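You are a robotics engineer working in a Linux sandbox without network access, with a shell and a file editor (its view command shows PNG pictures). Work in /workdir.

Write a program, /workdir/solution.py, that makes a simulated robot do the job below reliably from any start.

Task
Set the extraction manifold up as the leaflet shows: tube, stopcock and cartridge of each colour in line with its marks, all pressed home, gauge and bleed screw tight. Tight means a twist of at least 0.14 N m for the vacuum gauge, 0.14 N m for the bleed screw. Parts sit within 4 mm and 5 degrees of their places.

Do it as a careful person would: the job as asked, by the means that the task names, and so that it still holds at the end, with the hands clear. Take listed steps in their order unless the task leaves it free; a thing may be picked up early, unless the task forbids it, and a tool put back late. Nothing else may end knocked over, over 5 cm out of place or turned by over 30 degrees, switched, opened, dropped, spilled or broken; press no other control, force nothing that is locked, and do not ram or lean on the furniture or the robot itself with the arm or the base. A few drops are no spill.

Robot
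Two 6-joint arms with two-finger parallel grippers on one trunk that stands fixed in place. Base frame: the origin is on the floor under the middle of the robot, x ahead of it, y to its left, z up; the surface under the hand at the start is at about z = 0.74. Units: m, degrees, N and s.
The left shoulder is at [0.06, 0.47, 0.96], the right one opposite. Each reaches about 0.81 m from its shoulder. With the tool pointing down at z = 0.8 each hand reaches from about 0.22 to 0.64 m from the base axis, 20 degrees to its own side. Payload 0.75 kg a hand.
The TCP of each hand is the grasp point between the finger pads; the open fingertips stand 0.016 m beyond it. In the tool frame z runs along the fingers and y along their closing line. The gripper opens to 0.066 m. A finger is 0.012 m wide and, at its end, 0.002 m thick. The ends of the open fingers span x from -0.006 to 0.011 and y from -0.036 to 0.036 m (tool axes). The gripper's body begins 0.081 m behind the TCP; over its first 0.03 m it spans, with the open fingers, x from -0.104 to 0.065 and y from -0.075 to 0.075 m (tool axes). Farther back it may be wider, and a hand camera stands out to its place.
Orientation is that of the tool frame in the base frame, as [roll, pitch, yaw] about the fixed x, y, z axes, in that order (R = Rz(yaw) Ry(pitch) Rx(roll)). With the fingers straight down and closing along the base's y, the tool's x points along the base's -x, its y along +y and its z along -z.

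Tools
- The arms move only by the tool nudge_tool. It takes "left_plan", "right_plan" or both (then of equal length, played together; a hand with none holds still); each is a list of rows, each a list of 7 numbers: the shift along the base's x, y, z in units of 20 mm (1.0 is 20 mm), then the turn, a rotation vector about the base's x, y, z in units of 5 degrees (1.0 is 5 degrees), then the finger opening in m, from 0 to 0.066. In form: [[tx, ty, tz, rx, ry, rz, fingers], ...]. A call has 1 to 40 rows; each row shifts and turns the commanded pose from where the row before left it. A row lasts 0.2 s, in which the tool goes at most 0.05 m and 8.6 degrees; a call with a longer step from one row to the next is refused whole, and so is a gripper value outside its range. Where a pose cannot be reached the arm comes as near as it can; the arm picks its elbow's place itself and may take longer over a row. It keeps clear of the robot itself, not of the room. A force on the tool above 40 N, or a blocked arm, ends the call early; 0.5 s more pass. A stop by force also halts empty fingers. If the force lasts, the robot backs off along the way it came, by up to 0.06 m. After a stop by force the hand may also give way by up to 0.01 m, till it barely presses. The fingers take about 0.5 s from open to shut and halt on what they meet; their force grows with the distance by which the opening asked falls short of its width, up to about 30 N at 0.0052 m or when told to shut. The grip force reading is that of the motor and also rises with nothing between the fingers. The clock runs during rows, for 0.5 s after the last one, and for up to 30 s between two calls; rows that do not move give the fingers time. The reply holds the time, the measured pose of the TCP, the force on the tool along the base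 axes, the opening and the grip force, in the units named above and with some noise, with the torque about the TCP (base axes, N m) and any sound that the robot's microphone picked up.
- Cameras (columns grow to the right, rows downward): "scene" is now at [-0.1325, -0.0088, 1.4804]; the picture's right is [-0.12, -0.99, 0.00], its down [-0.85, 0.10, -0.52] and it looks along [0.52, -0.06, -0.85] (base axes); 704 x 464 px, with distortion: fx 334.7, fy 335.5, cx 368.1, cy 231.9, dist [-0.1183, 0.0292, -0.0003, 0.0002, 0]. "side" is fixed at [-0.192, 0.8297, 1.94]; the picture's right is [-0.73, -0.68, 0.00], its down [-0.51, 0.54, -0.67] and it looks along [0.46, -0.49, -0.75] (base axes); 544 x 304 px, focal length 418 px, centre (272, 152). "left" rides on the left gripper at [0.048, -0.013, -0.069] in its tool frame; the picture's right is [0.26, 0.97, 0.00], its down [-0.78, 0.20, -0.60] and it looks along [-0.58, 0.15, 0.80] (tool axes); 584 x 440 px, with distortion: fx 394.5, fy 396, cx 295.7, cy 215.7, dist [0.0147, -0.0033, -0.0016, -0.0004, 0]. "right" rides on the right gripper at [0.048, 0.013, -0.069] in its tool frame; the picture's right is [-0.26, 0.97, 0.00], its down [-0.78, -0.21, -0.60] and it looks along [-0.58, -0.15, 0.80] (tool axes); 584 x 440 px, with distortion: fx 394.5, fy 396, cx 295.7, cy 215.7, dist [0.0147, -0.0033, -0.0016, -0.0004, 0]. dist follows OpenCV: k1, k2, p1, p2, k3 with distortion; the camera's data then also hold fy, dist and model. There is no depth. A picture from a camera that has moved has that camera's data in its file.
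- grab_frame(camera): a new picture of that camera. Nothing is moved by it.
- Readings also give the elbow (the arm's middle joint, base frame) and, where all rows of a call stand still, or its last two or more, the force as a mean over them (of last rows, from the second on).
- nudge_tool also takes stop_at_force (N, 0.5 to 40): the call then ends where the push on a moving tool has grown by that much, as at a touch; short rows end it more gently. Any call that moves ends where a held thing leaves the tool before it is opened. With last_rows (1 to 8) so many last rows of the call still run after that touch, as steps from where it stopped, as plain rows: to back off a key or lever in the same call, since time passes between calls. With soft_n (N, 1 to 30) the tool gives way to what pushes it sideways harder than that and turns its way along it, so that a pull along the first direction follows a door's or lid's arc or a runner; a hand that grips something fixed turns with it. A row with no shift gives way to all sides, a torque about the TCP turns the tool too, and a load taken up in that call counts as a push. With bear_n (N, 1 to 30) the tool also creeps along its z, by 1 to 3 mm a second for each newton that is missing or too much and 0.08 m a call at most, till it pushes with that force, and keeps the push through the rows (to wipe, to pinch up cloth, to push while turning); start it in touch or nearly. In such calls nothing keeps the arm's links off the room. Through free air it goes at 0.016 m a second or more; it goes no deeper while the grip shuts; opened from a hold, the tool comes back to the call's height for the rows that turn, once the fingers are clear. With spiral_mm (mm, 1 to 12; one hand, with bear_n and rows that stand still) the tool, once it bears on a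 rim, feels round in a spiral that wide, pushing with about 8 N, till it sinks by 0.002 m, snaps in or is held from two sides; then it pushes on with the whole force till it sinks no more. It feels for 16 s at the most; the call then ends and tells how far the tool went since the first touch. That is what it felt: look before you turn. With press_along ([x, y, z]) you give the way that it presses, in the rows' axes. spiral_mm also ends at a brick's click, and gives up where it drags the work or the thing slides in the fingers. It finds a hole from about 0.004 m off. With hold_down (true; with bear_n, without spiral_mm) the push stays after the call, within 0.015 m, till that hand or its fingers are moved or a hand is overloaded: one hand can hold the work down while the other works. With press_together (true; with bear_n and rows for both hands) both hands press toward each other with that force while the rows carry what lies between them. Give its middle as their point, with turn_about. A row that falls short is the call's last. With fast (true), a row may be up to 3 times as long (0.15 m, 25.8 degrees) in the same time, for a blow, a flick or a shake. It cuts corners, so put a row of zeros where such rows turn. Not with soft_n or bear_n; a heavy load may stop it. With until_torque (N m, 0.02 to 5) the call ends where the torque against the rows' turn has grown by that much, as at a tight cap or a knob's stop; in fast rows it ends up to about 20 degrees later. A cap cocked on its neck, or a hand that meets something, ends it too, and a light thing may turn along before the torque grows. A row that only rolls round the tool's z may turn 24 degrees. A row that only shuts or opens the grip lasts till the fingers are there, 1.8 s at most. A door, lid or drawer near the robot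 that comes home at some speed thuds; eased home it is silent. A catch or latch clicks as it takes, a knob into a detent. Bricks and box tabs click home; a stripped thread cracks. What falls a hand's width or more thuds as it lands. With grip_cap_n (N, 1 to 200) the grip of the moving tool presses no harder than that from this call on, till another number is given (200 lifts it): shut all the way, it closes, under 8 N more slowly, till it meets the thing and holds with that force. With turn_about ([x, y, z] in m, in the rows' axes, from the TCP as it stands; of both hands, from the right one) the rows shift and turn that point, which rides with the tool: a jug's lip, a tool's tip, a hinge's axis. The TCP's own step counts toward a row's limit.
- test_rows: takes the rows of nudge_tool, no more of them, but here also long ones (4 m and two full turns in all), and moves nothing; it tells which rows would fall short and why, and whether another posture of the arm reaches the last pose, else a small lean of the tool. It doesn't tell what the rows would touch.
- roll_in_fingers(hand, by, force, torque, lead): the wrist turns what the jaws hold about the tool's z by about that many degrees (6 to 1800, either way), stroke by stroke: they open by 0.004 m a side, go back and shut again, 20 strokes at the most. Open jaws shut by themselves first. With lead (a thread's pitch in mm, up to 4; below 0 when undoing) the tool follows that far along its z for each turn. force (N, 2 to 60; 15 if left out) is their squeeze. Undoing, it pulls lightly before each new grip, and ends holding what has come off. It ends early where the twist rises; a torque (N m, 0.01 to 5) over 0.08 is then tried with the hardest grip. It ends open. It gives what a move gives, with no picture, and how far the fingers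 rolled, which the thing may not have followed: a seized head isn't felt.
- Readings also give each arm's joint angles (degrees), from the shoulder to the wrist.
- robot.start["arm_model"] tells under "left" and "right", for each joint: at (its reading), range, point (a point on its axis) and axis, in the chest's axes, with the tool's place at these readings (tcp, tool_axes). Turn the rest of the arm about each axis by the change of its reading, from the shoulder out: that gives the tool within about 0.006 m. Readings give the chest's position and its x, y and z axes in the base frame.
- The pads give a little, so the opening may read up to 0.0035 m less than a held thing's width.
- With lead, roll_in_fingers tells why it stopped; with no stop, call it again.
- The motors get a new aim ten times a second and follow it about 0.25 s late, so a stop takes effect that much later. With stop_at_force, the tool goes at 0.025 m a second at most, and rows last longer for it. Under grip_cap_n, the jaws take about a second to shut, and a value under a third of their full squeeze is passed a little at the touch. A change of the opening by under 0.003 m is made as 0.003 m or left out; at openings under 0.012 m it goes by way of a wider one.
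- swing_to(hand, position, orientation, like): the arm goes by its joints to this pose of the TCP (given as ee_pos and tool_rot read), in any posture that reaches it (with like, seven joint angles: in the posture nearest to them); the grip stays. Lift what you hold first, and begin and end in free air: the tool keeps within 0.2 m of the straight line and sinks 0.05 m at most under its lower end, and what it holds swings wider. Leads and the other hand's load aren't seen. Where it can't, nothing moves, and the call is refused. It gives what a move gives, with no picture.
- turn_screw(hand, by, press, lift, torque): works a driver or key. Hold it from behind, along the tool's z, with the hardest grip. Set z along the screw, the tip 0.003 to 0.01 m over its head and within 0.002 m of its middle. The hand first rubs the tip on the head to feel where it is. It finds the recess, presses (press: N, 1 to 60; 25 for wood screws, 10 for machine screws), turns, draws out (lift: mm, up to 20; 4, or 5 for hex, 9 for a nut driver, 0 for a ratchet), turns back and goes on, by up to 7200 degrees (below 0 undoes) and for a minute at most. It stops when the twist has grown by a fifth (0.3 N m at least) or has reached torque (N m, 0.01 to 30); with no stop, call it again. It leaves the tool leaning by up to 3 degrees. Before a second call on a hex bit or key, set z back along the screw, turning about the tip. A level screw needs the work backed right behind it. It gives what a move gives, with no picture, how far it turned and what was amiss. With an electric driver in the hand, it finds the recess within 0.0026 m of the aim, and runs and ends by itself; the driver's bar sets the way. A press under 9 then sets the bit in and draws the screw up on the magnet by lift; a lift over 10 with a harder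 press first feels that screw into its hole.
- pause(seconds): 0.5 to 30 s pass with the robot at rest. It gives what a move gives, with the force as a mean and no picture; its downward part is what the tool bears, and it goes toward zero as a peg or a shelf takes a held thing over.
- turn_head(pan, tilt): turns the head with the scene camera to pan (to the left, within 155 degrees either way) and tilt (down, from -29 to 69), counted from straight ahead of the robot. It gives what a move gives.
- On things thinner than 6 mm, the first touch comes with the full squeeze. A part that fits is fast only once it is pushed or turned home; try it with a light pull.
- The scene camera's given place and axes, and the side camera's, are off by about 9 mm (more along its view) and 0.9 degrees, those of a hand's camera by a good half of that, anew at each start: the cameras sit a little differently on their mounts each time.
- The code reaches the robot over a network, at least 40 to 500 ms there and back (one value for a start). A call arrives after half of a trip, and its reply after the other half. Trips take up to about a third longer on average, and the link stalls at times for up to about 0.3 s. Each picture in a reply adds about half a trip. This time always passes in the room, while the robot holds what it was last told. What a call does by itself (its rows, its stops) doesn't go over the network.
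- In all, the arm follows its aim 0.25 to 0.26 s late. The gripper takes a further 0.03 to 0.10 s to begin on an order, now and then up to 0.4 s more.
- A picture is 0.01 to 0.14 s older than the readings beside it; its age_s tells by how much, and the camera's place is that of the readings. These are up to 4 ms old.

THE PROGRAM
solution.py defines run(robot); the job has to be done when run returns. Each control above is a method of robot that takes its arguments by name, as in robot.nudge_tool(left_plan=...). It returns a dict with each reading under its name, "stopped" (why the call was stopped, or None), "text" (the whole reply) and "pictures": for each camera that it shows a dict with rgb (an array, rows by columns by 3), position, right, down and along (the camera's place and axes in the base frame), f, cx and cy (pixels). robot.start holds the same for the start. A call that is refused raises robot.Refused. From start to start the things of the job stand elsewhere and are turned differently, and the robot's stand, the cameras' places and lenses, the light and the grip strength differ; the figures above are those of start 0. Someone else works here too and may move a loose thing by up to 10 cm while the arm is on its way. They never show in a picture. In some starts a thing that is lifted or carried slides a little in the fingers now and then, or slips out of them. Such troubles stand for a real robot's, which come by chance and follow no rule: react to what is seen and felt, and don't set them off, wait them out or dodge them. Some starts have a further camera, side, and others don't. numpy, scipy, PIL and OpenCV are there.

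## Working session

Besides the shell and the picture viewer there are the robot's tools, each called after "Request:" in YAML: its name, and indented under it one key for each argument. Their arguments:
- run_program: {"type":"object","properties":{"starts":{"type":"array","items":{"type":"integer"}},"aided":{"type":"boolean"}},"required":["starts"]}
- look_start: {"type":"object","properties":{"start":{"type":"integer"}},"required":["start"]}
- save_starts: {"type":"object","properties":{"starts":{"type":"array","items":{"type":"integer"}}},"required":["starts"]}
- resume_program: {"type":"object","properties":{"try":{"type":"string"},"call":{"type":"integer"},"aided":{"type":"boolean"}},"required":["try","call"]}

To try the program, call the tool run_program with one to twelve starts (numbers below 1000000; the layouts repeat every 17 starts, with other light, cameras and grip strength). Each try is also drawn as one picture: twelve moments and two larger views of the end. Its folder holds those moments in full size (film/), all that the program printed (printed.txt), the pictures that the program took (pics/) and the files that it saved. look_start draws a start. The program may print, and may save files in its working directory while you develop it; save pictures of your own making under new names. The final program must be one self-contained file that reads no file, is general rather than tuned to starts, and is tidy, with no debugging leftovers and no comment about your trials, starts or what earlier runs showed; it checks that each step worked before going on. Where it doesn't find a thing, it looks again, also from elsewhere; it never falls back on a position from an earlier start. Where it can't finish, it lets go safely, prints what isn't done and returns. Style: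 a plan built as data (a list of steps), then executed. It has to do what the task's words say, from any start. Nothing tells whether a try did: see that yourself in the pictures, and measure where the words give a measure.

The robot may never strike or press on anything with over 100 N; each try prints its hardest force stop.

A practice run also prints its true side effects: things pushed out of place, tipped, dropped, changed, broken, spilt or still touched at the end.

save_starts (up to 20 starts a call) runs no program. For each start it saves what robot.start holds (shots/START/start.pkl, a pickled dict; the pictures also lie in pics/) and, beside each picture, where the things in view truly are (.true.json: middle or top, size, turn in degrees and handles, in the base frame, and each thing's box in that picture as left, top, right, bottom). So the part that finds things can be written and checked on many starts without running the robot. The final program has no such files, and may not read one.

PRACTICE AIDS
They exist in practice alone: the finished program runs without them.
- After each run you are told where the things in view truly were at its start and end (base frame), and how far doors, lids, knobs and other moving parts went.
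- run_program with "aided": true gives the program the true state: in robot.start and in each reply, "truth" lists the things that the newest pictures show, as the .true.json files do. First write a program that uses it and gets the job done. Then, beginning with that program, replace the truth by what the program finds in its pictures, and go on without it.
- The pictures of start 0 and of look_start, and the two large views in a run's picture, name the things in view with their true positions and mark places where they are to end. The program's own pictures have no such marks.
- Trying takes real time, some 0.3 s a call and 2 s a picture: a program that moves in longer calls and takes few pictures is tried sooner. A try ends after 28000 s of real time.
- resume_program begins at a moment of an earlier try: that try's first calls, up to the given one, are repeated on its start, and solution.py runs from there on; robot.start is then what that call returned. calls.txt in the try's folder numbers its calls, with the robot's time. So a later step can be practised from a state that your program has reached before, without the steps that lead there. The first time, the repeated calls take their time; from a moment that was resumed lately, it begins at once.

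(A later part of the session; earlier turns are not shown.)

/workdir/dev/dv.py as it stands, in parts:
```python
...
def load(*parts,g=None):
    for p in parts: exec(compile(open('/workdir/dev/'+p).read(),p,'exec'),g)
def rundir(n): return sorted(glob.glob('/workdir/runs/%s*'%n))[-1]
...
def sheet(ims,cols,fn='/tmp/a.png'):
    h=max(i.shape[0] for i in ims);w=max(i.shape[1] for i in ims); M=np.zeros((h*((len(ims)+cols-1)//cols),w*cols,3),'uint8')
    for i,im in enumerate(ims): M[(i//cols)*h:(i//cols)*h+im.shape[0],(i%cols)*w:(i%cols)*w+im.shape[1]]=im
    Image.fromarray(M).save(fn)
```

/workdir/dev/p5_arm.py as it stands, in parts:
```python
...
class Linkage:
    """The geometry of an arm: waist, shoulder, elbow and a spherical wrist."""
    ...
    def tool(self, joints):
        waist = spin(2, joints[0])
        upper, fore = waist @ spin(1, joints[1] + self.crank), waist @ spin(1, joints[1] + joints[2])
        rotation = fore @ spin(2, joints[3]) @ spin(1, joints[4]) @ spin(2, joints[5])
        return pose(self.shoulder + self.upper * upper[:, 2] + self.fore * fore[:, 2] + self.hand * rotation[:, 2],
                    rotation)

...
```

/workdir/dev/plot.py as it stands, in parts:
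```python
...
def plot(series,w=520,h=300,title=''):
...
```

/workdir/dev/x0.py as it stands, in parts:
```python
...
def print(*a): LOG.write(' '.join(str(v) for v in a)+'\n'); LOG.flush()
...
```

```bash
cd /workdir/dev; cat p7_hand.py p8_racks.py dbg.py e8.py mk.sh dv.py plot.py
```

```text
# ----------------------------------------------------------------------------------------------
# The hands: arms that see
# ----------------------------------------------------------------------------------------------

STRETCH = 0.975
# Slack of a fit (mm, degrees) and its searches (pixels): at a first look, and at a look soon after another.
FIRST_LOOK = {"slack": (12, 12, 6, 2, 2, 4), "searches": (48, 16, 6, 4)}
NEXT_LOOK = {"slack": (4, 4, 3, 0.7, 0.7, 1), "searches": (16, 6, 4)}
Load = namedtuple("Load", "model grip slack")


def hand_points(opening):
    """Points all over the fingers, the camera and the front of the gripper, in the tool's axes."""
    points = []
    for z in np.arange(16, -61, -5.0):
        half, thick = min(5 + 0.28 * (16 - z), 17.6) + 10 * (z < -32), min(1.7 + 0.436 * (16 - z), 26)
        middle = max(3.5 - 0.078 * (16 - z), 0)
        points += [(middle + x, side * (opening / MM / 2 + y), z)
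                   for side in (1, -1) for x in (-half, 0, half) for y in (0.1 * (16 - z), thick)]
    points += [(x, y, z) for x, z in ((32, -82), (48, -69), (66, -56), (78, -74)) for y in np.arange(-36, 37, 9)]
    points += [(x, y, -81) for x in np.linspace(-104, 65, 9) for y in np.linspace(-75, 75, 9)]
    return np.array(points) * MM


def sound(fit):
    return fit.support > 0.45 and fit.weakest > 0.25 and fit.doubt < 2.5 * MM


class Hand(Arm):
    """An arm that works in the map's axes, with its readings corrected by what its camera sees."""

    def __init__(self, robot, side, bench):
        super().__init__(robot, side)
        self.bench = bench
        self.skew, self.offset = np.eye(3), np.zeros(3)
        self.load = None
        self.mount, self.bench_colour, self.mount_support = None, None, 0.0
        self.calibrate(robot.start["pictures"][side])

    def calibrate(self, data):
        """Learns from a picture of the open fingers how the camera really sits on the hand."""
        picture = Picture(data)
        picture.frame = inverse(self.reading) @ picture.frame
        fit = Fit(picture, fingers(WIDEST), [], np.eye(4), (8, 8, 8, 0.7, 0.7, 0.7), searches=(64, 24, 8, 4))
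        if fit.support >= self.mount_support:
            self.mount, self.bench_colour = inverse(fit.frame) @ picture.frame, picture.bench
            self.mount_support = fit.support

    @property
    def tool(self):
        return pose(self.reading[:3, 3] + self.offset, self.skew @ self.reading[:3, :3])

    def raw(self, targets):
        """The readings at which the tool is at the targets."""
        readings = np.array(targets)
        readings[..., :3, 3] -= self.offset
        readings[..., :3, :3] = self.skew.T @ readings[..., :3, :3]
        return readings

    def stretch(self, targets):
        return self.linkage.stretch(self.raw(targets))

    def bearing(self, place):
        """The heading from the shoulder to a place."""
        x, y = place[:2] - self.linkage.shoulder[:2]
        return np.degrees(np.arctan2(y, x))

    # Seeing

    def grab(self):
        return self.robot.grab_frame(camera=self.side)["pictures"][self.side]

    def picture(self):
        return Picture(self.grab(), self.tool @ self.mount, self.bench_colour)

    def scene(self, without):
        """What the camera may see besides one model."""
        scene = [(fingers(self.width), self.tool)]
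        scene += [(t.model, t.frame) for t in self.bench.things if np.linalg.norm((t.frame - self.tool)[:3, 3]) < 0.45]
        if self.load:
            scene.append((self.load.model, self.tool @ self.load.grip))
        return [(model, frame) for model, frame in scene if model is not without]

    def find(self, picture, thing, focus=(0, 0, 0), manner=FIRST_LOOK):
        """The fit of a thing at its place on the map or else some way from it, if there is a sound one."""
        others = self.scene(thing.model)
        fit = Fit(picture, thing.model, others, thing.frame, pivot=focus, **manner)
        if not sound(fit):
            guesses = search_bench(picture, kinds_in(picture), thing.probes, thing.frame[:2, 3], (0.12, 0.12),
                                   yaw_of(thing.frame) + np.arange(-30, 31, 3), 3 * MM, base=thing.frame[2, 3])
            fits = [Fit(picture, thing.model, others, guess, pivot=focus, **FIRST_LOOK) for _, guess in guesses]
            fit = max(fits, key=lambda f: sound(f) * f.support)
        return fit if sound(fit) else None

    def settle(self, thing, seen, yaw_known=False):
        """The thing stands level at a known height, which corrects the hand; the hand then places the thing."""
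        in_tool = inverse(self.tool) @ seen
        upright = planar(0, 0, yaw_of(thing.frame if yaw_known else seen))[:3, :3]
        self.skew = upright @ seen[:3, :3].T @ self.skew
        self.offset[2] += thing.frame[2, 3] - (self.tool @ in_tool)[2, 3]
        thing.move_to(self.tool @ in_tool)

    def look(self, thing, focus=(0, 0, 0), manner=NEXT_LOOK):
        """Places the thing anew on the map, and the load in the hand, from one picture."""
        picture = self.picture()
        if self.load:
            self.regard_load(picture)
        fit = self.find(picture, thing, focus, manner)
        if not fit:
            raise Lost(thing)
        self.settle(thing, fit.frame)
        return fit

    def regard_load(self, picture):
        model, grip, slack = self.load
        pivot = inverse(grip)[:3, 3]
        fit = Fit(picture, model, self.scene(model), self.tool @ grip, slack, pivot, searches=(16, 6, 4))
        if fit.support > 0.4:
            self.load = Load(model, inverse(self.tool) @ fit.frame, slack)
        return fit

    def view(self, place, heading, tilt, distance):
        """A pose from which the place shows just beyond the gap between the fingertips."""
        ray = unit(np.array([20, 0, 16]) * MM - self.mount[:3, 3])
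        return self.within_reach(tool_pose(place, heading, tilt) @ pose(-self.mount[:3, 3] - distance * ray))

    # Moving

    def within_reach(self, target):
        """The target, drawn toward the shoulder as far as need be."""
        while self.stretch(target) > STRETCH:
            target = pose(unit((self.linkage.shoulder - target[:3, 3]) * (1, 1, 0)) * 5 * MM) @ target
        return target

    def clearance(self, tools, points, without=()):
        """How near the points, given in the tool's axes, come to the bench or to a thing on it."""
        points = np.vstack([apply(tool, points) for tool in tools])
        least = points[:, 2].min() - BENCH
        for thing in self.bench.things:
            if thing not in without:
                local = apply(inverse(thing.frame), points)
                corners = thing.bulk.corners
                near = ((local > corners.min(0) - least) & (local < corners.max(0) + least)).all(1)
                least = min(least, thing.bulk.gap(local[near]).min(initial=least))
        return least

    def go(self, *targets, within=1.5 * MM, **options):
        self.reach(*self.raw(targets), within=within, **options)

    def travel(self, target, within=4 * MM):
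        """Goes to the target, rising as far as it takes to pass over everything on the way."""
        start, points = self.tool, hand_points(self.opening)
        if self.load:
            points = np.vstack([points, apply(self.load.grip, self.load.model.edges(UP)[0][::4])])
        for height in np.arange(max(start[2, 3], target[2, 3]), BENCH + 0.4, 0.015):
            first, last = [lift(height - end[2, 3]) @ end for end in (start, target)]
            route = [self.within_reach(p) for p in [first] + self.linkage.between(first, last, 20 * MM)]
            if self.clearance(route, points) > 18 * MM:
                break
        self.go(*route, target, within=within, step=40 * MM)

    def park(self):
        x, y, _ = self.linkage.shoulder
        self.travel(tool_pose((x + 0.24, y, BENCH + 0.29), 0), within=40 * MM)
# ----------------------------------------------------------------------------------------------
# Reading the racks
# ----------------------------------------------------------------------------------------------

def shown(picture, kinds, frame, points, kind):
    """For each row of points of a thing (mm), how much of it looks like a kind of surface."""
    pixels = picture.project(apply(frame, np.array(points) * MM))
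    return (picture.sample(pixels, kinds[kind]) * picture.shows(pixels)).mean(1)


def read_rack(picture, kinds, others, kind, rough):
    """Takes the rack for one of this kind; returns how well that holds, the rack and its fit."""
    rack = make_rack(kind)
    frame = search_bench(picture, kinds, rack.probes, rough[:2, 3], (0.045, 0.045),
                         yaw_of(rough) + np.arange(-10, 11, 2), 2 * MM, 1)[0][1]
    slots, certainty = (np.arange(5) - 2) * RACK_PITCH, 1.0
    for _ in range(2):
        if kind != "screw":
            band = [[(x + dx, 0, RACKS[kind][3] + BANDS[kind] + dz) for dx in (-3, 0, 3) for dz in (-5, -2, 2, 5)]
                    for x in slots]
            evidence = np.array([shown(picture, kinds, frame, band, colour) for colour in COLOURS]).T
            order = linear_sum_assignment(-evidence)[1]
            rack, certainty = make_rack(kind, [COLOURS[k] for k in order]), np.sort(evidence[range(5), order])[1]
        fit = Fit(picture, rack.model, others, frame, **FIRST_LOOK)
        frame = fit.frame
    if kind == "stopcock":
        handles = [[(x, -13, z) for z in (20, 23, 26)] for x in slots]
        certainty = min(certainty, shown(picture, kinds, frame, handles, "vivid").mean())
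    return sound(fit) * (certainty > 0.3) * fit.support, rack, fit


def inspect_rack(hand, rack):
    """Learns from close by what a rack holds. Its direction on the map corrects the hand's."""
    place = rack.frame[:3, 3] + UP * 0.6 * rack.model.corners[:, 2].max()
    facing = hand.bearing(place) + wrap(2 * (yaw_of(rack.frame) + 90 - hand.bearing(place))) / 2
    turned = rack.frame @ planar(0, 0, 180)
    readings = [("screw", rack.frame), ("screw", turned)] if GAUGE in rack.holds else [
        ("tube", rack.frame), ("cartridge", rack.frame), ("stopcock", rack.frame), ("stopcock", turned)]
    for swing, tilt, distance in ((0, 25, 0.235), (20, 15, 0.27), (-20, 30, 0.25)):
        hand.travel(hand.view(place, facing + swing, tilt, distance), within=10 * MM)
        picture = hand.picture()
        kinds, others = kinds_in(picture), hand.scene(rack.model)
        (score, read, fit), frame = max(((read_rack(picture, kinds, others, *r), r[1]) for r in readings),
                                        key=lambda found: found[0][0])
        if score > 0.7:
            read.frame = frame
            hand.bench.racks[hand.bench.racks.index(rack)] = read
            hand.settle(read, fit.frame, yaw_known=True)
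            return read
    raise Lost(rack)
import pickle as _pk, time as _time, os as _os, sys as _sys
np.set_printoptions(precision=3, suppress=True, linewidth=200)
_LOG = open('log.txt', 'w'); _REC = []; _S = {'n': 0, 'calls': 0, 'clock': 0.0}
def log(*a): _LOG.write('[%d %.0fs] ' % (_S['calls'], _S['clock']) + ' '.join(str(v) for v in a) + '\n'); _LOG.flush()
def rec(tag, r): _REC.append((tag, r))
def save(): _pk.dump(_REC, open('log.pkl', 'wb'))
def fmt(f): return '(%.1f %.1f %.1f|%.1f %.1f %.1f)' % (*f[:3, 3] * 1e3, *np.degrees(turn_vector(f[:3, :3])))
def _who():
    f, o = _sys._getframe(2), []
    while f and len(o) < 4:
        if f.f_code.co_name[0] not in '<_': o.append(f.f_code.co_name)
        f = f.f_back
    return '<'.join(o)
_fit0 = Fit.__init__
def _fit(self, picture, model, others, guess, *a, **k):
    _fit0(self, picture, model, others, guess, *a, **k)
    if not hasattr(picture, 'n'): _S['n'] += 1; picture.n = _S['n']; picture.drawn = []
    m = self.matches; who = _who()
    log('   fit p%d %s s%.2f w%.2f d%.2f n%d ch' % (picture.n, who, self.support, self.weakest, self.doubt * 1e3, m.count), (self.change[:3] * 1e3).round(1), np.degrees(self.change[3:]).round(1))
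    if 'read_rack' in who and self.support < 0.75: return
    e, q = self._nearest(m.predict(self.frame), 1.0)
    picture.drawn.append((picture.project(apply(self.frame, m.points)), e, q))
    im = np.clip(picture.colours * picture.bench * (170 / picture.bench.mean()), 0, 255).astype('uint8')
    for px, e, q in picture.drawn:
        for p, ee, qq in zip(px, e, q):
            cv2.circle(im, tuple(int(v) for v in np.clip(p, -99, 999) * 16), 12, (0, 255, 0) if abs(ee) < 1.5 and qq > 0.12 else (255, 0, 0) if qq > 0.12 else (0, 200, 255), -1, cv2.LINE_AA, 4)
    im = np.ascontiguousarray(im[::-1, ::-1, ::-1]); cv2.putText(im, 'p%d c%d %s' % (picture.n, _S['calls'], who), (4, 14), 0, 0.42, (0, 255, 255), 1, cv2.LINE_AA)
    cv2.imwrite('p%03d.jpg' % picture.n, im, [1, 88])
Fit.__init__ = _fit
class Spy:
    def __init__(self, robot): self._r = robot
    def __getattr__(self, name):
        f = getattr(self._r, name)
        if name in ('start', 'Refused'): return f
        def call(*a, **k):
            r = f(*a, **k); _S['calls'] += 1; _S['clock'] = r.get('clock', _S['clock']); _S['last'] = r
            if name != 'grab_frame':
                h = 'left' if 'left_plan' in k or k.get('hand') == 'left' else 'right'; rows = k.get(h + '_plan', [])
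                o = {x: v for x, v in k.items() if not x.endswith('plan')}
                log('   ', name[:5], h[0], len(rows), _who(), o or '', 'F', np.array(r[h + '_contact_force']), 'w%.1f' % (r[h + '_grip_width'] * 1e3), 'z%.1f' % (r[h + '_ee_pos'][2] * 1e3), r['stopped'] or '', *[l for l in r['text'].split('\n') if not l.startswith(('left_', 'right_', 'clock', 'chest', 'head', 'left joints', 'right joints'))][:4])
            return r
        return call
def take(hand, rack, part, heading, tilt, height, opening):
    seat=rack.seat(part); focus=seat[:3,3]+UP*height*MM
    def goal(up): return tool_pose(apply(rack.frame,focus)+UP*up,heading,tilt)@pose((-0.002,0,0))
    hand.opening=opening
    hand.travel(goal(0.06)); hand.look(rack,focus,FIRST_LOOK)
    for up in (0.035,0,0):
        hand.go(goal(up),within=0.8*MM,step=10*MM); hand.look(rack,focus); log('err',fmt(inverse(goal(up))@hand.tool))
    hand.grip(0); held=rack.holds.pop(part)
    hand.load=Load(Model(part_solids(part)),inverse(hand.tool)@rack.frame@seat,(1.5,1.5,2,2,2,2))
    log('grip',fmt(hand.load.grip)); hand.look(rack,focus); log('grip',fmt(hand.load.grip))
    return held,seat,focus
def run(robot):
    robot=Spy(robot); b=Bench(robot); H={h:Hand(robot,h,b) for h in('left','right')}; L,R=H['left'],H['right']
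    for h,s in(('left',1),('right',-1)): H[h].reach(tool_pose((0.3,0.47*s,1.03),0),within=0.03)
    robot.turn_head(pan=0,tilt=45); b.survey()
    for r in list(b.racks):
        r=inspect_rack(L if r.frame[1,3]>0 else R,r); log(r.name,[p.colour for p in r.holds],fmt(r.frame))
    K={r.name.split()[0]:r for r in b.racks}
    for hand,other,rack,part,tilt,height,opening in((R,L,K['stopcock'],Part('stopcock','red'),0,34,0.024),(R,L,K['screw'],BLEED,15,33,0.04),(R,L,K['screw'],GAUGE,15,35,0.056),(L,R,K['tube'],Part('tube','red'),10,76,0.028),(L,R,K['cartridge'],Part('cartridge','red'),25,68,0.030)):
        hd=yaw_of(rack.frame)+90
        held,seat,focus=take(hand,rack,part,hd,tilt,height,opening)
        hand.go(lift(0.05)@hand.tool,step=10*MM); hand.look(rack,focus); log('grip',fmt(hand.load.grip))
        s=1 if hand is L else -1
        hand.travel(tool_pose((0.36,0.06*s,1.0),0,0)); tip=apply(hand.tool@hand.load.grip,(0,0,0.012))
        other.opening=WIDEST; other.travel(other.view(tip,s*65,62,0.2),within=0.005)
        rec('show '+part.kind,dict(own=hand.grab(),other=other.grab(),tool=hand.tool,otool=other.tool,grip=hand.load.grip,mount=hand.mount,omount=other.mount,col=hand.bench_colour,ocol=other.bench_colour,width=hand.width)); save()
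        other.go(other.tool@pose((0,0,-0.1)),within=0.02); other.park()
        def goal(up): return rack.frame@seat@lift(up)@inverse(hand.load.grip)
        hand.travel(goal(0.06)); hand.look(rack,focus,FIRST_LOOK)
        top=(rack.size[2]-held[1]+4)*MM
        for up in(top,top,top):
            hand.go(goal(up),within=0.5*MM,step=10*MM); hand.look(rack,focus); log('err',fmt(inverse(rack.frame@seat@lift(up))@hand.tool@hand.load.grip))
        hand.glide(hand.raw(goal(0.001)),step=5*MM,free=False); hand.look(rack,focus); log('err',fmt(inverse(rack.frame@seat)@hand.tool@hand.load.grip))
        hand.grip(opening); hand.load=None; rack.holds[part]=held; hand.go(lift(0.05)@hand.tool,step=10*MM)
    L.park(); R.park()
#!/bin/bash
# mk.sh parts... -> solution.py
cd /workdir/dev; python - "$@" <<'P'
import sys
open('/workdir/solution.py','w').write('\n\n\n'.join(open(p).read().strip('\n') for p in sys.argv[1:])+'\n')
P
python -m py_compile /workdir/solution.py
import pickle,glob,json,sys,time,numpy as np,cv2
from PIL import Image
np.set_printoptions(precision=3,suppress=True,linewidth=180)
def load(*parts,g=None):
    for p in parts: exec(compile(open('/workdir/dev/'+p).read(),p,'exec'),g)
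def rundir(n): return sorted(glob.glob('/workdir/runs/%s*'%n))[-1]
def pics(n):
    out={}
    for t,r in pickle.load(open(rundir(n)+'/log.pkl','rb')):
        for c,p in r.get('pictures',{}).items(): out[t]=(c,p,r)
    return out
def overlay(pic,fits,sc=1,flip=True,tag=''):
    im=np.clip(pic.colours*pic.bench*(170/pic.bench.mean()),0,255).astype('uint8'); im=cv2.resize(im,None,fx=sc,fy=sc,interpolation=cv2.INTER_CUBIC)
    for ft in fits:
        m,f=ft.matches,ft.frame
        px=pic.project(m.points@f[:3,:3].T+f[:3,3]); e,qq=ft._nearest(m.predict(f),1.0)
        for p,ee,q in zip(px,e,qq):
            c=(0,255,0) if abs(ee)<1.5 and q>0.12 else ((255,0,0) if q>0.12 else (0,200,255))
            cv2.circle(im,tuple(int(v) for v in ((p+0.5)*sc-0.5)*16),int(12*sc**.5),c,-1,cv2.LINE_AA,4)
    if flip: im=np.ascontiguousarray(im[::-1,::-1])
    cv2.putText(im,tag,(4,16),0,0.5,(255,255,0),1,cv2.LINE_AA)
    return im
def sheet(ims,cols,fn='/tmp/a.png'):
    h=max(i.shape[0] for i in ims);w=max(i.shape[1] for i in ims); M=np.zeros((h*((len(ims)+cols-1)//cols),w*cols,3),'uint8')
    for i,im in enumerate(ims): M[(i//cols)*h:(i//cols)*h+im.shape[0],(i%cols)*w:(i%cols)*w+im.shape[1]]=im
    Image.fromarray(M).save(fn)
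import numpy as np,cv2
def plot(series,w=520,h=300,title=''):
    im=np.full((h,w,3),255,'uint8'); X=np.concatenate([s[0] for s in series]); Y=np.concatenate([s[1] for s in series])
    x0,x1,y0,y1=X.min(),X.max()+1e-9,Y.min(),Y.max()+1e-9
    f=lambda x,y:(int(40+(x-x0)/(x1-x0)*(w-50)),int(h-20-(y-y0)/(y1-y0)*(h-40)))
    for t in np.linspace(0,1,5):
        y=y0+t*(y1-y0); cv2.line(im,f(x0,y),f(x1,y),(225,)*3); cv2.putText(im,'%.2f'%y,(0,f(x0,y)[1]+4),0,.35,(0,0,0)); x=x0+t*(x1-x0); cv2.putText(im,'%.2f'%x,(f(x,y0)[0]-18,h-5),0,.35,(0,0,0))
    for x,y,c,line in series:
        p=[f(a,b) for a,b in zip(x,y)]
        for i,q in enumerate(p):
            cv2.circle(im,q,2,c,-1)
            if line and i: cv2.line(im,p[i-1],q,c,1,cv2.LINE_AA)
    cv2.putText(im,title,(45,12),0,.45,(0,0,0)); return im
```

View /workdir/start0/pics/000_scene.png

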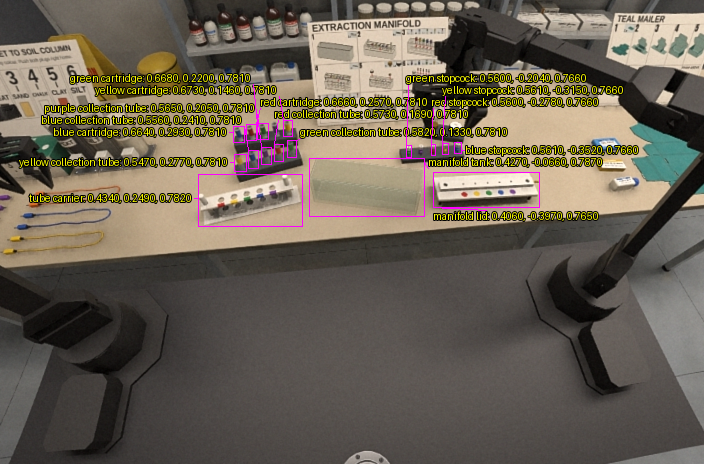

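```bash
cd /workdir; ls runs | tail -8; d=$(ls -d runs/013*); ls $d | head -20; head -c 1500 $d/calls.txt; echo; cat dev/e9.py; cat dev/t26.py | head -40
```

```text
010_start13
010_start14
010_start15
010_start16
010_start9
011_start13
012_start13
013_start13
D.pkl
calls.txt
film
film.png
log.txt
pics
printed.txt
solution.py
1 1.0 s nudge_tool
2 3.8 s nudge_tool
3 5.5 s nudge_tool
4 7.2 s nudge_tool
5 8.9 s nudge_tool
6 10.6 s nudge_tool
7 12.3 s nudge_tool
8 14.2 s nudge_tool
9 15.9 s nudge_tool
10 18.3 s nudge_tool
11 20.4 s nudge_tool
12 22.7 s nudge_tool
13 24.8 s nudge_tool
14 26.9 s nudge_tool
15 29.0 s nudge_tool
16 31.1 s nudge_tool
17 33.2 s nudge_tool
18 35.4 s nudge_tool
19 37.5 s nudge_tool
20 39.6 s nudge_tool
21 41.7 s nudge_tool
22 43.8 s nudge_tool
23 46.0 s nudge_tool
24 48.3 s nudge_tool
25 50.6 s nudge_tool
26 53.0 s nudge_tool
27 55.3 s nudge_tool
28 57.6 s nudge_tool
29 60.1 s nudge_tool
30 62.4 s nudge_tool
31 65.3 s nudge_tool
32 68.2 s nudge_tool
33 71.1 s nudge_tool
34 74.0 s nudge_tool
35 76.9 s nudge_tool
36 79.8 s nudge_tool
37 82.7 s nudge_tool
38 84.4 s nudge_tool
39 86.3 s nudge_tool
40 88.1 s nudge_tool
41 89.8 s nudge_tool
42 91.5 s nudge_tool
43 93.4 s nudge_tool
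44 95.1 s nudge_tool
45 97.2 s nudge_tool
46 99.3 s nudge_tool
47 101.4 s nudge_tool
48 103.5 s nudge_tool
49 105.7 s nudge_tool
50 107.8 s nudge_tool
51 109.9 s nudge_tool
52 112.2 s nudge_tool
53 114.5 s nudge_tool
54 116.8 s nudge_tool
55 119.1 s nudge_tool
56 121.4 s nudge_tool
57 123.7 s nudge_tool
58 126.0 s nudge_tool
59 127.8 s nudge_tool
60 129.5 s nudge_tool
61 131.2 s nudge_tool
62 132.9 s nudge_tool
63 134.6 s nudge_tool
64 136.3 s nudge_tool
65 138.0 s nudge_tool
66 140.1 s nudge_tool
67 142.2 s nudge_tool
68 144.3 s nudge_tool
69 146.4 s nudge_tool
70 148.5 s nudge_tool
71 150.7 s nudge_too
def run(robot):
    a=Arm(robot,'right'); rng=np.random.default_rng(0); D=[]
    def cmd(qs,tag):
        t0=a.reply['clock']; a.send([a.linkage.tool(q) for q in qs]); r=a.reply
        D.append((tag,np.degrees(qs),np.degrees(a.joints),np.delete(r['right_joint angles'],2),r['clock']-t0,r['text']))
    cmd([a.joints]*2,'0')
    P=tool_pose((0.52,-0.2,0.92),20); a.glide(P); q0=a.linkage.joints(a.aim); PL=np.radians([.15,1.2,.45,.15,.3,.2])
    for A,n,s in((1,1,1),(1,3,1),(2.5,1,1),(2.5,3,1),(2.5,6,1),(1,1,-1),(1,3,-1),(2.5,3,-1)):
        for k in range(7):
            q=q0+rng.uniform(-1,1,6)*np.radians(0.4); d=s*(np.radians(A)*np.array([.5,.7,1,1,1,1])+2*PL)
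            cmd([q-d]*3+[q-d*(1-(i+1)/n) for i in range(n)]+[q],'all %s %s %s'%(A,n,s))
    W=np.array([0,0,0,1,1,1]); q0=q0+PL*0.8*(1-W)
    for A,n,s in((1,1,1),(1,3,1),(2,1,1),(2,3,1),(1,1,-1),(2,2,-1)):
        for k in range(7):
            q=q0+rng.uniform(-1,1,6)*np.radians(0.4)*W; d=s*(np.radians(A)+2*PL)*W
            cmd([q-d]*3+[q-d*(1-(i+1)/n) for i in range(n)]+[q],'wrist %s %s %s'%(A,n,s))
    _pk.dump(D,open('D.pkl','wb'))
from dv import *
D=pickle.load(open(rundir('013')+'/D.pkl','rb')); C=np.array([d[1][-1] for d in D]); Q=np.array([d[2] for d in D]); R=np.array([d[3] for d in D]); tag=np.array([d[0] for d in D])
np.set_printoptions(precision=2,floatmode='fixed',sign=' '); print(D[5][5]); print('ik-read',(Q-R).std(0))
for t in dict.fromkeys(tag):
    m=tag==t; E=(C-R)[m][1:] if m.sum()>1 else (C-R)[m]; print('%-14s'%t,E.mean(0),E.std(0),np.mean([d[4] for d in D if d[0]==t]).round(1))
```

```bash
cd /workdir/dev; python t26.py; python - <<'P'
from dv import *
D=pickle.load(open(rundir('013')+'/D.pkl','rb'))
np.set_printoptions(precision=2,floatmode='fixed',sign=' ')
for d in D[22:36]: print(d[0],d[1][-1],d[1][-1]-d[3],round(d[4],1))
P
```

```text
clock: 12.3
left_ee_pos: [0.2862, 0.0462, 1.0492]
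left_tool_rot: [179.3, -0.2, 179.9]
left_contact_force: [-0.2, 0.4, 1.0]
left_torque: [-0.03, 0.02, -0.04]
left_grip_width: 0.0661
left_finger_force: 0.0
left_joint angles: [62.0, 26.4, 0.0, 54.7, -0.1, 99.7, 61.8]
left_elbow: [0.1481, 0.3049, 1.2021]
right_ee_pos: [0.5191, -0.1965, 0.9289]
right_tool_rot: [179.3, 1.5, -159.6]
right_contact_force: [2.4, 1.8, 3.9]
right_torque: [0.05, -0.15, 0.03]
right_grip_width: 0.0661
right_finger_force: 0.1
right_joint angles: [30.6, 37.7, 0.0, 58.4, 0.4, 82.3, 10.1]
right_elbow: [0.2591, -0.352, 1.1611]
right joints allow a turn about the tool's z of: [160.0, -180.0]
chest position: [-0.0, 0.0001, 0.9599]
chest axes: [[1.0, 0.0, 0.0], [0.0, 1.0, 0.0], [0.0, 0.0, 1.0]]
head pan, tilt: [-6.9, 52.3]
ik-read [ 0.03  0.04  0.07  0.04  0.06  0.05]
0              [-0.02 -0.07  0.10 -0.03 -0.10 -0.03] [ 0.00  0.00  0.00  0.00  0.00  0.00] 1.0
all 1 1 1      [ 0.18  0.78 -0.52 -0.10  0.72  0.30] [ 0.09  0.21  0.39  0.17  0.34  0.13] 1.7
all 1 3 1      [ 0.17  0.69 -0.41 -0.16  0.69  0.40] [ 0.11  0.08  0.21  0.14  0.21  0.25] 2.2
all 2.5 1 1    [ 0.24  0.57 -0.21 -0.06  0.52  0.34] [ 0.12  0.36  0.61  0.10  0.36  0.28] 2.1
all 2.5 3 1    [ 0.18  0.58 -0.31 -0.10  0.45  0.25] [ 0.08  0.03  0.26  0.17  0.13  0.10] 2.3
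all 2.5 6 1    [ 0.15  0.49 -0.12 -0.10  0.50  0.22] [ 0.07  0.17  0.36  0.07  0.28  0.15] 2.9
all 1 1 -1     [-0.04 -2.21 -0.76 -0.46  0.05  0.07] [ 0.06  0.18  0.32  0.16  0.27  0.17] 1.8
all 1 3 -1     [-0.11 -2.12 -0.66 -0.42 -0.09  0.11] [ 0.09  0.21  0.40  0.10  0.22  0.14] 2.1
all 2.5 3 -1   [-0.15 -2.15 -0.65 -0.43 -0.15 -0.14] [ 0.04  0.28  0.53  0.09  0.23  0.13] 2.3
wrist 1 1 1    [-0.03 -1.04 -0.39 -0.16  0.66  0.34] [ 0.00  0.05  0.16  0.04  0.27  0.06] 1.7
wrist 1 3 1    [-0.01 -0.84 -1.03 -0.13  0.98  0.29] [ 0.04  0.05  0.16  0.09  0.35  0.13] 2.1
wrist 2 1 1    [ 0.02 -0.65 -1.09 -0.08  0.81  0.30] [ 0.05  0.05  0.05  0.11  0.27  0.11] 1.7
wrist 2 3 1    [ 0.07 -0.50 -1.06 -0.14  0.90  0.34] [ 0.00  0.04  0.13  0.16  0.24  0.14] 2.1
wrist 1 1 -1   [ 0.07 -0.39 -0.94 -0.48  0.26  0.14] [ 0.00  0.00  0.07  0.12  0.24  0.14] 1.7
wrist 2 2 -1   [-0.03 -0.39 -0.71 -0.50  0.18  0.00] [ 0.00  0.00  0.05  0.13  0.14  0.12] 2.0
all 2.5 3 1 [30.86 38.63 56.48 -0.28 83.64 10.25] [ 0.06  0.63 -0.32  0.02  0.64  0.45] 2.3
all 2.5 3 1 [30.80 38.90 56.61 -0.18 83.82 10.30] [ 0.10  0.60  0.01  0.12  0.32  0.10] 2.3
all 2.5 3 1 [30.92 38.75 56.82 -0.03 83.85  9.92] [ 0.12  0.55 -0.38 -0.03  0.35  0.22] 2.4
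all 2.5 3 1 [ 30.48  39.18  56.41   0.15  83.50  10.47] [ 0.18  0.58  0.01 -0.25  0.40  0.17] 2.3
all 2.5 3 1 [ 30.16  38.74  56.44   0.01  83.39  10.36] [ 0.26  0.54 -0.76 -0.09  0.39  0.26] 2.3
all 2.5 3 1 [30.91 38.55 57.07 -0.46 83.47 10.15] [ 0.31  0.55 -0.33 -0.36  0.57  0.35] 2.5
all 2.5 3 1 [30.54 39.23 57.00 -0.26 83.38 10.49] [ 0.14  0.63 -0.40  0.04  0.68  0.39] 2.3
all 2.5 6 1 [ 30.86  38.86  56.65   0.29  83.42   9.95] [ 0.16  0.26 -0.15 -0.01  0.32  0.15] 2.9
all 2.5 6 1 [ 30.86  39.10  56.91   0.26  83.91  10.40] [ 0.16  0.70 -0.49 -0.24  0.91  0.20] 2.9
all 2.5 6 1 [ 30.84  38.65  56.49   0.03  83.74   9.94] [ 0.24  0.45 -0.01 -0.07  0.24  0.34] 2.9
all 2.5 6 1 [30.47 39.18 56.83 -0.05 83.32 10.22] [ 0.17  0.68 -0.57 -0.15  0.62  0.12] 2.9
all 2.5 6 1 [30.57 38.52 57.16 -0.05 83.17 10.42] [ 0.17  0.32  0.16 -0.05  0.27  0.32] 2.9
all 2.5 6 1 [30.93 38.92 56.63 -0.36 83.71  9.96] [ 0.13  0.22  0.43 -0.06  0.21 -0.04] 2.9
all 2.5 6 1 [30.61 38.93 57.15 -0.45 83.57 10.40] [ 0.01  0.53 -0.25 -0.05  0.77  0.40] 2.9
```

```bash
cd /workdir/dev; sed -n '/^def run/,$p' ../runs/012_start13/solution.py; python - <<'P'
from dv import *
D=pickle.load(open(rundir('013')+'/D.pkl','rb'))
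np.set_printoptions(precision=2,floatmode='fixed',sign=' ')
for d in D[57:80]: print(d[0],d[1][-1][1:],d[1][-1]-d[3])
P
cat t25.py
```

```text
def run(robot):
    a=Arm(robot,'right'); rng=np.random.default_rng(0); D=[]
    def cmd(qs,tag):
        a.send([a.linkage.tool(q) for q in qs]); r=a.reply
        D.append((tag,np.degrees(qs),np.degrees(a.joints),np.r_[r['right_contact_force'],r['right_torque']],a.linkage.jacobian(a.joints)))
    for P in(tool_pose((0.52,-0.2,0.92),20),):
        a.glide(P); q=a.linkage.joints(a.aim); st=np.radians([0.05,0.15,0.1,0.05,0.07,0.05])
        for s in [1]*22+[-1]*26+[1]*8:
            q=q+s*st; cmd([q,q],'stair')
        for k in range(70):
            d=rng.normal(size=6)*np.radians([0.6,2.0,1.2,0.6,0.8,0.6])*(0.5 if k%3==0 else 1); n=(1,3,6)[rng.integers(3)]
            d-=(q-a.linkage.joints(P))*0.3
            cmd([q+d*(i+1)/n for i in range(n)]+[q+d],'rand%d'%n); q=q+d
            if k%10==0: cmd([q]*3,'wait')
    _pk.dump(D,open('D.pkl','wb'))
wrist 1 1 1 [39.81 57.14 -0.06 83.18 10.37] [-0.03 -1.09  0.04 -0.06  0.48  0.17]
wrist 1 1 1 [39.81 57.14 -0.45 83.37 10.26] [-0.03 -1.09 -0.06 -0.15  0.17  0.36]
wrist 1 1 1 [39.81 57.14 -0.39 83.64 10.36] [-0.03 -1.09 -0.36 -0.19  1.04  0.36]
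wrist 1 1 1 [ 39.81  57.14   0.21  83.44   9.99] [-0.03 -1.09 -0.46 -0.19  0.74  0.39]
wrist 1 1 1 [39.81 57.14 -0.30 83.23  9.82] [-0.03 -0.99 -0.46 -0.10  0.53  0.32]
wrist 1 1 1 [39.81 57.14 -0.42 83.53 10.12] [-0.03 -0.99 -0.46 -0.12  0.83  0.22]
wrist 1 1 1 [ 39.81  57.14   0.07  83.24  10.08] [-0.03 -0.99 -0.56 -0.23  0.64  0.38]
wrist 1 3 1 [39.81 57.14 -0.35 83.93  9.93] [-0.03 -0.99 -0.66 -0.15  0.63  0.13]
wrist 1 3 1 [39.81 57.14 -0.14 83.83 10.35] [-0.03 -0.89 -0.86 -0.14  0.83  0.05]
wrist 1 3 1 [ 39.81  57.14   0.22  83.83   9.95] [-0.03 -0.89 -1.06 -0.28  1.33  0.45]
wrist 1 3 1 [39.81 57.14 -0.19 83.33 10.55] [-0.03 -0.89 -0.96 -0.09  0.73  0.35]
wrist 1 3 1 [ 39.81  57.14   0.28  83.38  10.47] [-0.03 -0.79 -0.96 -0.02  1.08  0.27]
wrist 1 3 1 [ 39.81  57.14   0.06  83.95  10.26] [-0.03 -0.79 -0.96 -0.04  0.45  0.26]
wrist 1 3 1 [ 39.81  57.14   0.20  83.67  10.09] [ 0.07 -0.79 -1.36 -0.20  1.47  0.39]
wrist 2 1 1 [39.81 57.14 -0.37 83.63 10.23] [ 0.07 -0.69 -1.36  0.03  0.93  0.43]
wrist 2 1 1 [39.81 57.14 -0.01 83.50 10.29] [ 0.07 -0.69 -1.16 -0.31  1.10  0.49]
wrist 2 1 1 [39.81 57.14 -0.09 83.54 10.03] [ 0.07 -0.69 -1.06  0.01  0.44  0.33]
wrist 2 1 1 [39.81 57.14 -0.35 83.95 10.34] [ 0.07 -0.69 -1.06 -0.05  1.05  0.14]
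wrist 2 1 1 [39.81 57.14 -0.13 83.38  9.93] [-0.03 -0.69 -1.16 -0.03  0.68  0.33]
wrist 2 1 1 [39.81 57.14 -0.21 83.63 10.25] [-0.03 -0.59 -1.06 -0.01  0.53  0.25]
wrist 2 1 1 [ 39.81  57.14   0.19  83.88   9.84] [-0.03 -0.59 -1.06 -0.11  1.08  0.24]
wrist 2 3 1 [39.81 57.14 -0.02 83.32  9.90] [-0.03 -0.59 -0.96 -0.32  0.82  0.50]
wrist 2 3 1 [39.81 57.14 -0.45 83.61  9.96] [ 0.07 -0.59 -0.86 -0.05  0.61  0.46]
from t19 import *
st=pickle.load(open('/workdir/shots/13/start.pkl','rb'))
print({k:v for k,v in st['pictures']['right'].items() if k!='rgb'}); print({k:v for k,v in st.items() if k.startswith('right')}); print(st['arm_model']['right'])
for s in (9,13):
  st=pickle.load(open('/workdir/shots/%d/start.pkl'%s,'rb'))
  L=pickle.load(open(rundir('010_start%d'%s)+'/log.pkl','rb'))
  for tag,r in L[2:]:
    h,d=list(r['pictures'].items())[0]; tool=reading(r,h); lk=Linkage(st,h); g=inverse(tool)@Picture(d).frame
    q=np.delete(r[h+'_joint angles'],2)*(np.array([1,1,1,1,1,1]) if h=='right' else np.array([-1,1,1,-1,1,-1]))
    print(h[0],(g[:3,3]*1e3).round(2),np.degrees(turn_vector(g[:3,:3])).round(2),'IK-read',(np.degrees(lk.joints(tool))-q).round(2))
```

```bash
cd /workdir/dev; python - <<'P'
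from dv import *
load('p1_base.py','p5_arm.py',g=globals())
st=pickle.load(open('/workdir/shots/13/start.pkl','rb')); lk=Linkage(st,'right')
D=pickle.load(open(rundir('012')+'/D.pkl','rb'))
np.set_printoptions(precision=2,floatmode='fixed',sign=' ',linewidth=200)
p=None
for d in D[:56]:
    c=lk.tool(np.radians(d[1][-1])); q=lk.tool(np.radians(d[2]))
    if p is not None: print(d[2]-p, '|',d[1][-1]-d[2],'|',(c[:3,3]*1e3-[500,-200,900]).round(1), d[3][:3].round(0))
    p=d[2]
P
```

```text
[ 0.09  0.55 -0.32 -0.04  0.69  0.10] | [ 0.02  0.54 -0.89 -0.11  0.20 -0.02] | [ 19.80   2.50  23.20] [-6.00 -3.00 -1.00]
[-0.01  0.07 -0.11  0.08 -0.08 -0.02] | [ 0.08  0.62 -0.68 -0.14  0.35  0.05] | [ 18.80   2.70  21.30] [-9.00 -5.00 -2.00]
[-0.01 -0.00  0.30  0.00 -0.29 -0.01] | [ 0.14  0.77 -0.87 -0.09  0.71  0.12] | [ 17.80   2.90  19.30] [ 6.00  3.00  4.00]
[-0.02 -0.02  0.10  0.33  0.05 -0.06] | [ 0.22  0.94 -0.88 -0.37  0.73  0.23] | [ 16.90   3.00  17.40] [-0.00 -0.00  3.00]
[ 0.05  0.29 -0.05 -0.03  0.17  0.05] | [ 0.22  0.80 -0.73 -0.30  0.62  0.23] | [ 15.90   3.20  15.50] [-4.00 -2.00  1.00]
[ 0.09  0.03  0.14  0.04  0.02  0.19] | [ 0.18  0.92 -0.77 -0.28  0.67  0.09] | [ 14.90   3.30  13.60] [ 1.00  1.00  3.00]
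[ 0.03  0.31 -0.03 -0.02  0.13  0.04] | [ 0.19  0.76 -0.64 -0.21  0.61  0.10] | [ 13.90   3.50  11.80] [-0.00 -1.00  2.00]
[ 0.10  0.10  0.14 -0.04  0.08  0.10] | [ 0.14  0.81 -0.67 -0.12  0.60  0.05] | [ 12.90   3.60   9.90] [ 3.00  1.00  3.00]
[ 0.02  0.24  0.12 -0.02  0.05  0.02] | [ 0.18  0.73 -0.70 -0.04  0.62  0.08] | [ 11.90   3.70   8.00] [-4.00 -2.00  1.00]
[ 0.10  0.05  0.54  0.29 -0.14  0.06] | [ 0.13  0.83 -1.14 -0.29  0.83  0.07] | [ 10.80   3.90   6.10] [ 4.00  3.00  3.00]
[ 0.03  0.03  0.13 -0.08 -0.04  0.04] | [ 0.14  0.95 -1.17 -0.16  0.94  0.08] | [ 9.80  4.00  4.20] [-2.00 -1.00  2.00]
[ 0.03  0.30 -0.12  0.08  0.22  0.12] | [ 0.17  0.80 -0.94 -0.19  0.79  0.01] | [ 8.80  4.10  2.40] [-2.00 -2.00  1.00]
[-0.02  0.16  0.09  0.07  0.14 -0.03] | [ 0.24  0.79 -0.93 -0.22  0.72  0.09] | [ 7.80  4.20  0.50] [-5.00 -3.00  0.00]
[ 0.04  0.07 -0.07 -0.08  0.11  0.05] | [ 0.25  0.87 -0.76 -0.09  0.67  0.09] | [ 6.70  4.30 -1.30] [ 2.00  2.00  3.00]
[-0.01  0.20  0.11  0.06 -0.02 -0.02] | [ 0.31  0.81 -0.77 -0.09  0.76  0.16] | [ 5.70  4.40 -3.20] [ 1.00 -0.00  3.00]
[ 0.15  0.14  0.15 -0.04  0.03  0.05] | [ 0.21  0.82 -0.82 -0.01  0.81  0.16] | [ 4.60  4.50 -5.00] [ 2.00  2.00  3.00]
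[ 0.11  0.01  0.10  0.03 -0.02  0.10] | [ 0.15  0.96 -0.82  0.02  0.89  0.11] | [ 3.60  4.60 -6.80] [ 2.00  0.00  2.00]
[ 0.03  0.50  0.09  0.12  0.50  0.01] | [ 0.17  0.61 -0.81 -0.05  0.46  0.14] | [ 2.50  4.70 -8.60] [-7.00 -4.00  1.00]
[ 0.07  0.04 -0.04  0.01 -0.00  0.06] | [ 0.15  0.71 -0.67 -0.00  0.53  0.13] | [  1.40   4.80 -10.50] [ 1.00  0.00  4.00]
[-0.02 -0.01  0.41  0.27 -0.05 -0.05] | [ 0.22  0.87 -0.98 -0.23  0.65  0.23] | [  0.30   4.90 -12.30] [ 2.00  1.00  2.00]
[ 0.12  0.33  0.02  0.03  0.26  0.11] | [ 0.15  0.69 -0.89 -0.21  0.46  0.17] | [ -0.70   4.90 -14.10] [-9.00 -6.00  0.00]
[ 0.00  0.06 -0.11 -0.08  0.16  0.01] | [ 0.10  0.47 -0.89 -0.18  0.23  0.11] | [  0.30   4.90 -12.30] [-2.00 -2.00  2.00]
[ 0.02 -0.07  0.12 -0.02 -0.15  0.02] | [ 0.03  0.40 -1.11 -0.21  0.31  0.05] | [  1.40   4.80 -10.50] [-9.00 -5.00 -0.00]
[-0.01  0.09 -0.19 -0.00  0.10 -0.01] | [-0.01  0.15 -1.02 -0.26  0.15  0.01] | [ 2.50  4.70 -8.60] [-6.00 -4.00 -0.00]
[-0.02  0.03 -0.12 -0.04 -0.11 -0.01] | [-0.04 -0.03 -1.01 -0.27  0.19 -0.03] | [ 3.60  4.60 -6.80] [-11.00  -7.00  -2.00]
[-0.16 -0.09  0.06  0.03 -0.18 -0.26] | [ 0.07 -0.08 -1.17 -0.35  0.30  0.18] | [ 4.60  4.50 -5.00] [-1.00 -0.00  0.00]
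[-0.02  0.05 -0.03  0.01 -0.53  0.08] | [ 0.04 -0.29 -1.24 -0.41  0.76  0.05] | [ 5.70  4.40 -3.20] [ 5.00  4.00  1.00]
[-0.05 -0.02 -0.00 -0.00  0.02 -0.05] | [ 0.04 -0.42 -1.34 -0.46  0.67  0.05] | [ 6.70  4.30 -1.30] [-6.00 -3.00 -3.00]
[-0.11  0.01 -0.12 -0.03  0.02 -0.11] | [ 0.10 -0.58 -1.31 -0.48  0.58  0.10] | [ 7.80  4.20  0.50] [-5.00 -2.00 -2.00]
[-0.03  0.03 -0.54  0.04  0.20 -0.02] | [ 0.07 -0.76 -0.87 -0.57  0.31  0.07] | [ 8.80  4.10  2.40] [-10.00  -5.00  -3.00]
[ 0.00 -0.02 -0.09 -0.31  0.07  0.04] | [ 0.02 -0.89 -0.88 -0.31  0.18 -0.01] | [ 9.80  4.00  4.20] [-3.00 -2.00 -3.00]
[ 0.01 -0.09  0.08 -0.15 -0.27  0.03] | [-0.04 -0.96 -1.06 -0.20  0.38 -0.10] | [ 10.80   3.90   6.10] [ 5.00  2.00 -1.00]
[-0.15 -0.01 -0.01  0.01 -0.40 -0.15] | [ 0.05 -1.10 -1.15 -0.26  0.71  0.00] | [ 11.90   3.70   8.00] [ 11.00   6.00   0.00]
[-0.00 -0.07 -0.03 -0.00  0.10 -0.00] | [ 0.01 -1.18 -1.23 -0.31  0.54 -0.04] | [ 12.90   3.60   9.90] [-5.00 -3.00 -5.00]
[-0.05 -0.04 -0.03 -0.02 -0.03  0.05] | [ 0.01 -1.29 -1.30 -0.35  0.50 -0.15] | [ 13.90   3.50  11.80] [-1.00 -0.00 -3.00]
[-0.04  0.04 -0.21 -0.06 -0.12 -0.03] | [-0.00 -1.48 -1.19 -0.34  0.55 -0.17] | [ 14.90   3.30  13.60] [10.00  7.00 -2.00]
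[-0.00 -0.04 -0.28 -0.04  0.13  0.01] | [-0.05 -1.58 -1.00 -0.35  0.35 -0.22] | [ 15.90   3.20  15.50] [-4.00 -2.00 -4.00]
[-0.09 -0.11  0.07 -0.12 -0.03 -0.08] | [-0.01 -1.62 -1.17 -0.28  0.31 -0.20] | [ 16.90   3.00  17.40] [ 1.00  0.00 -4.00]
[-0.02  0.04 -0.63  0.02  0.18 -0.01] | [-0.05 -1.81 -0.64 -0.35  0.07 -0.23] | [ 17.80   2.90  19.30] [-3.00 -2.00 -6.00]
[ 0.03 -0.14 -0.01 -0.17 -0.23  0.05] | [-0.12 -1.82 -0.74 -0.23  0.22 -0.33] | [ 18.80   2.70  21.30] [ 5.00  4.00 -3.00]
[-0.06  0.01 -0.20 -0.02  0.09 -0.06] | [-0.11 -1.98 -0.64 -0.26  0.06 -0.32] | [ 19.80   2.50  23.20] [ 6.00  3.00 -2.00]
[-0.15 -0.44  0.08  0.03 -0.46 -0.65] | [-0.01 -1.69 -0.82 -0.34  0.46  0.27] | [ 20.80   2.40  25.10] [11.00  8.00 -1.00]
[-0.12 -0.20 -0.13 -0.06  0.03 -0.11] | [ 0.06 -1.64 -0.79 -0.33  0.35  0.33] | [ 21.70   2.20  27.00] [ 13.00   7.00   0.00]
[ 0.02 -0.16  0.01 -0.03 -0.05  0.02] | [-0.01 -1.64 -0.90 -0.35  0.33  0.26] | [ 22.70   2.00  29.00] [-2.00 -1.00 -6.00]
[-0.01 -0.15 -0.08 -0.17 -0.15  0.01] | [-0.05 -1.64 -0.92 -0.23  0.41  0.20] | [ 23.60   1.80  30.90] [10.00  7.00 -1.00]
[ 0.03 -0.05 -0.04 -0.02 -0.00  0.03] | [-0.13 -1.74 -0.97 -0.26  0.34  0.12] | [ 24.50   1.60  32.90] [-4.00 -2.00 -5.00]
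[ 0.01 -0.02 -0.11 -0.12  0.05  0.03] | [-0.19 -1.86 -0.96 -0.20  0.22  0.04] | [ 25.50   1.40  34.80] [-2.00 -0.00 -4.00]
[-0.10 -0.08  0.05  0.06 -0.18 -0.11] | [-0.04 -1.63 -0.92 -0.21  0.47  0.20] | [ 24.50   1.60  32.90] [ 6.00  3.00 -3.00]
[ 0.01 -0.13  0.17 -0.03 -0.24  0.02] | [-0.00 -1.35 -0.99 -0.13  0.79  0.24] | [ 23.60   1.80  30.90] [ 18.00  11.00   1.00]
[-0.01 -0.01 -0.02  0.02  0.13 -0.01] | [ 0.06 -1.19 -0.87 -0.09  0.73  0.30] | [ 22.70   2.00  29.00] [ 5.00  3.00 -2.00]
[ 0.02 -0.03 -0.04  0.13  0.25  0.00] | [ 0.09 -1.01 -0.73 -0.18  0.55  0.35] | [ 21.70   2.20  27.00] [ 4.00  2.00 -1.00]
[-0.00 -0.02 -0.04  0.05  0.35 -0.01] | [ 0.14 -0.84 -0.59 -0.18  0.26  0.41] | [ 20.80   2.40  25.10] [-2.00 -2.00 -3.00]
[ 0.03 -0.00  0.41  0.00 -0.41  0.03] | [ 0.16 -0.68 -0.91 -0.13  0.74  0.43] | [ 19.80   2.50  23.20] [ 14.00   7.00   2.00]
[ 0.05 -0.03  0.03 -0.04  0.31  0.56] | [ 0.16 -0.51 -0.84 -0.04  0.50 -0.08] | [ 18.80   2.70  21.30] [ 1.00 -1.00 -1.00]
[ 0.02  0.00 -0.02  0.00  0.02  0.02] | [ 0.19 -0.36 -0.72  0.01  0.55 -0.05] | [ 17.80   2.90  19.30] [ 2.00  0.00 -1.00]
```

```bash
cd /workdir/dev; python - <<'P'
from dv import *
from plot import plot
D=pickle.load(open(rundir('012')+'/D.pkl','rb'))
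np.set_printoptions(precision=2,floatmode='fixed',sign=' ',linewidth=200)
E=np.array([d[1][-1]-d[2] for d in D]); T=np.array([d[4].T@d[3] for d in D]); Q=np.array([d[2] for d in D])
ims=[]
for j in range(6):
    ims.append(plot([(E[:56,j],T[:56,j],(255,0,0),True),(E[56:,j],T[56:,j],(0,0,255),False)],w=440,h=280,title='j%d torque vs c-q'%j))
sheet(ims,3)
P
```

```text
(no output)
```

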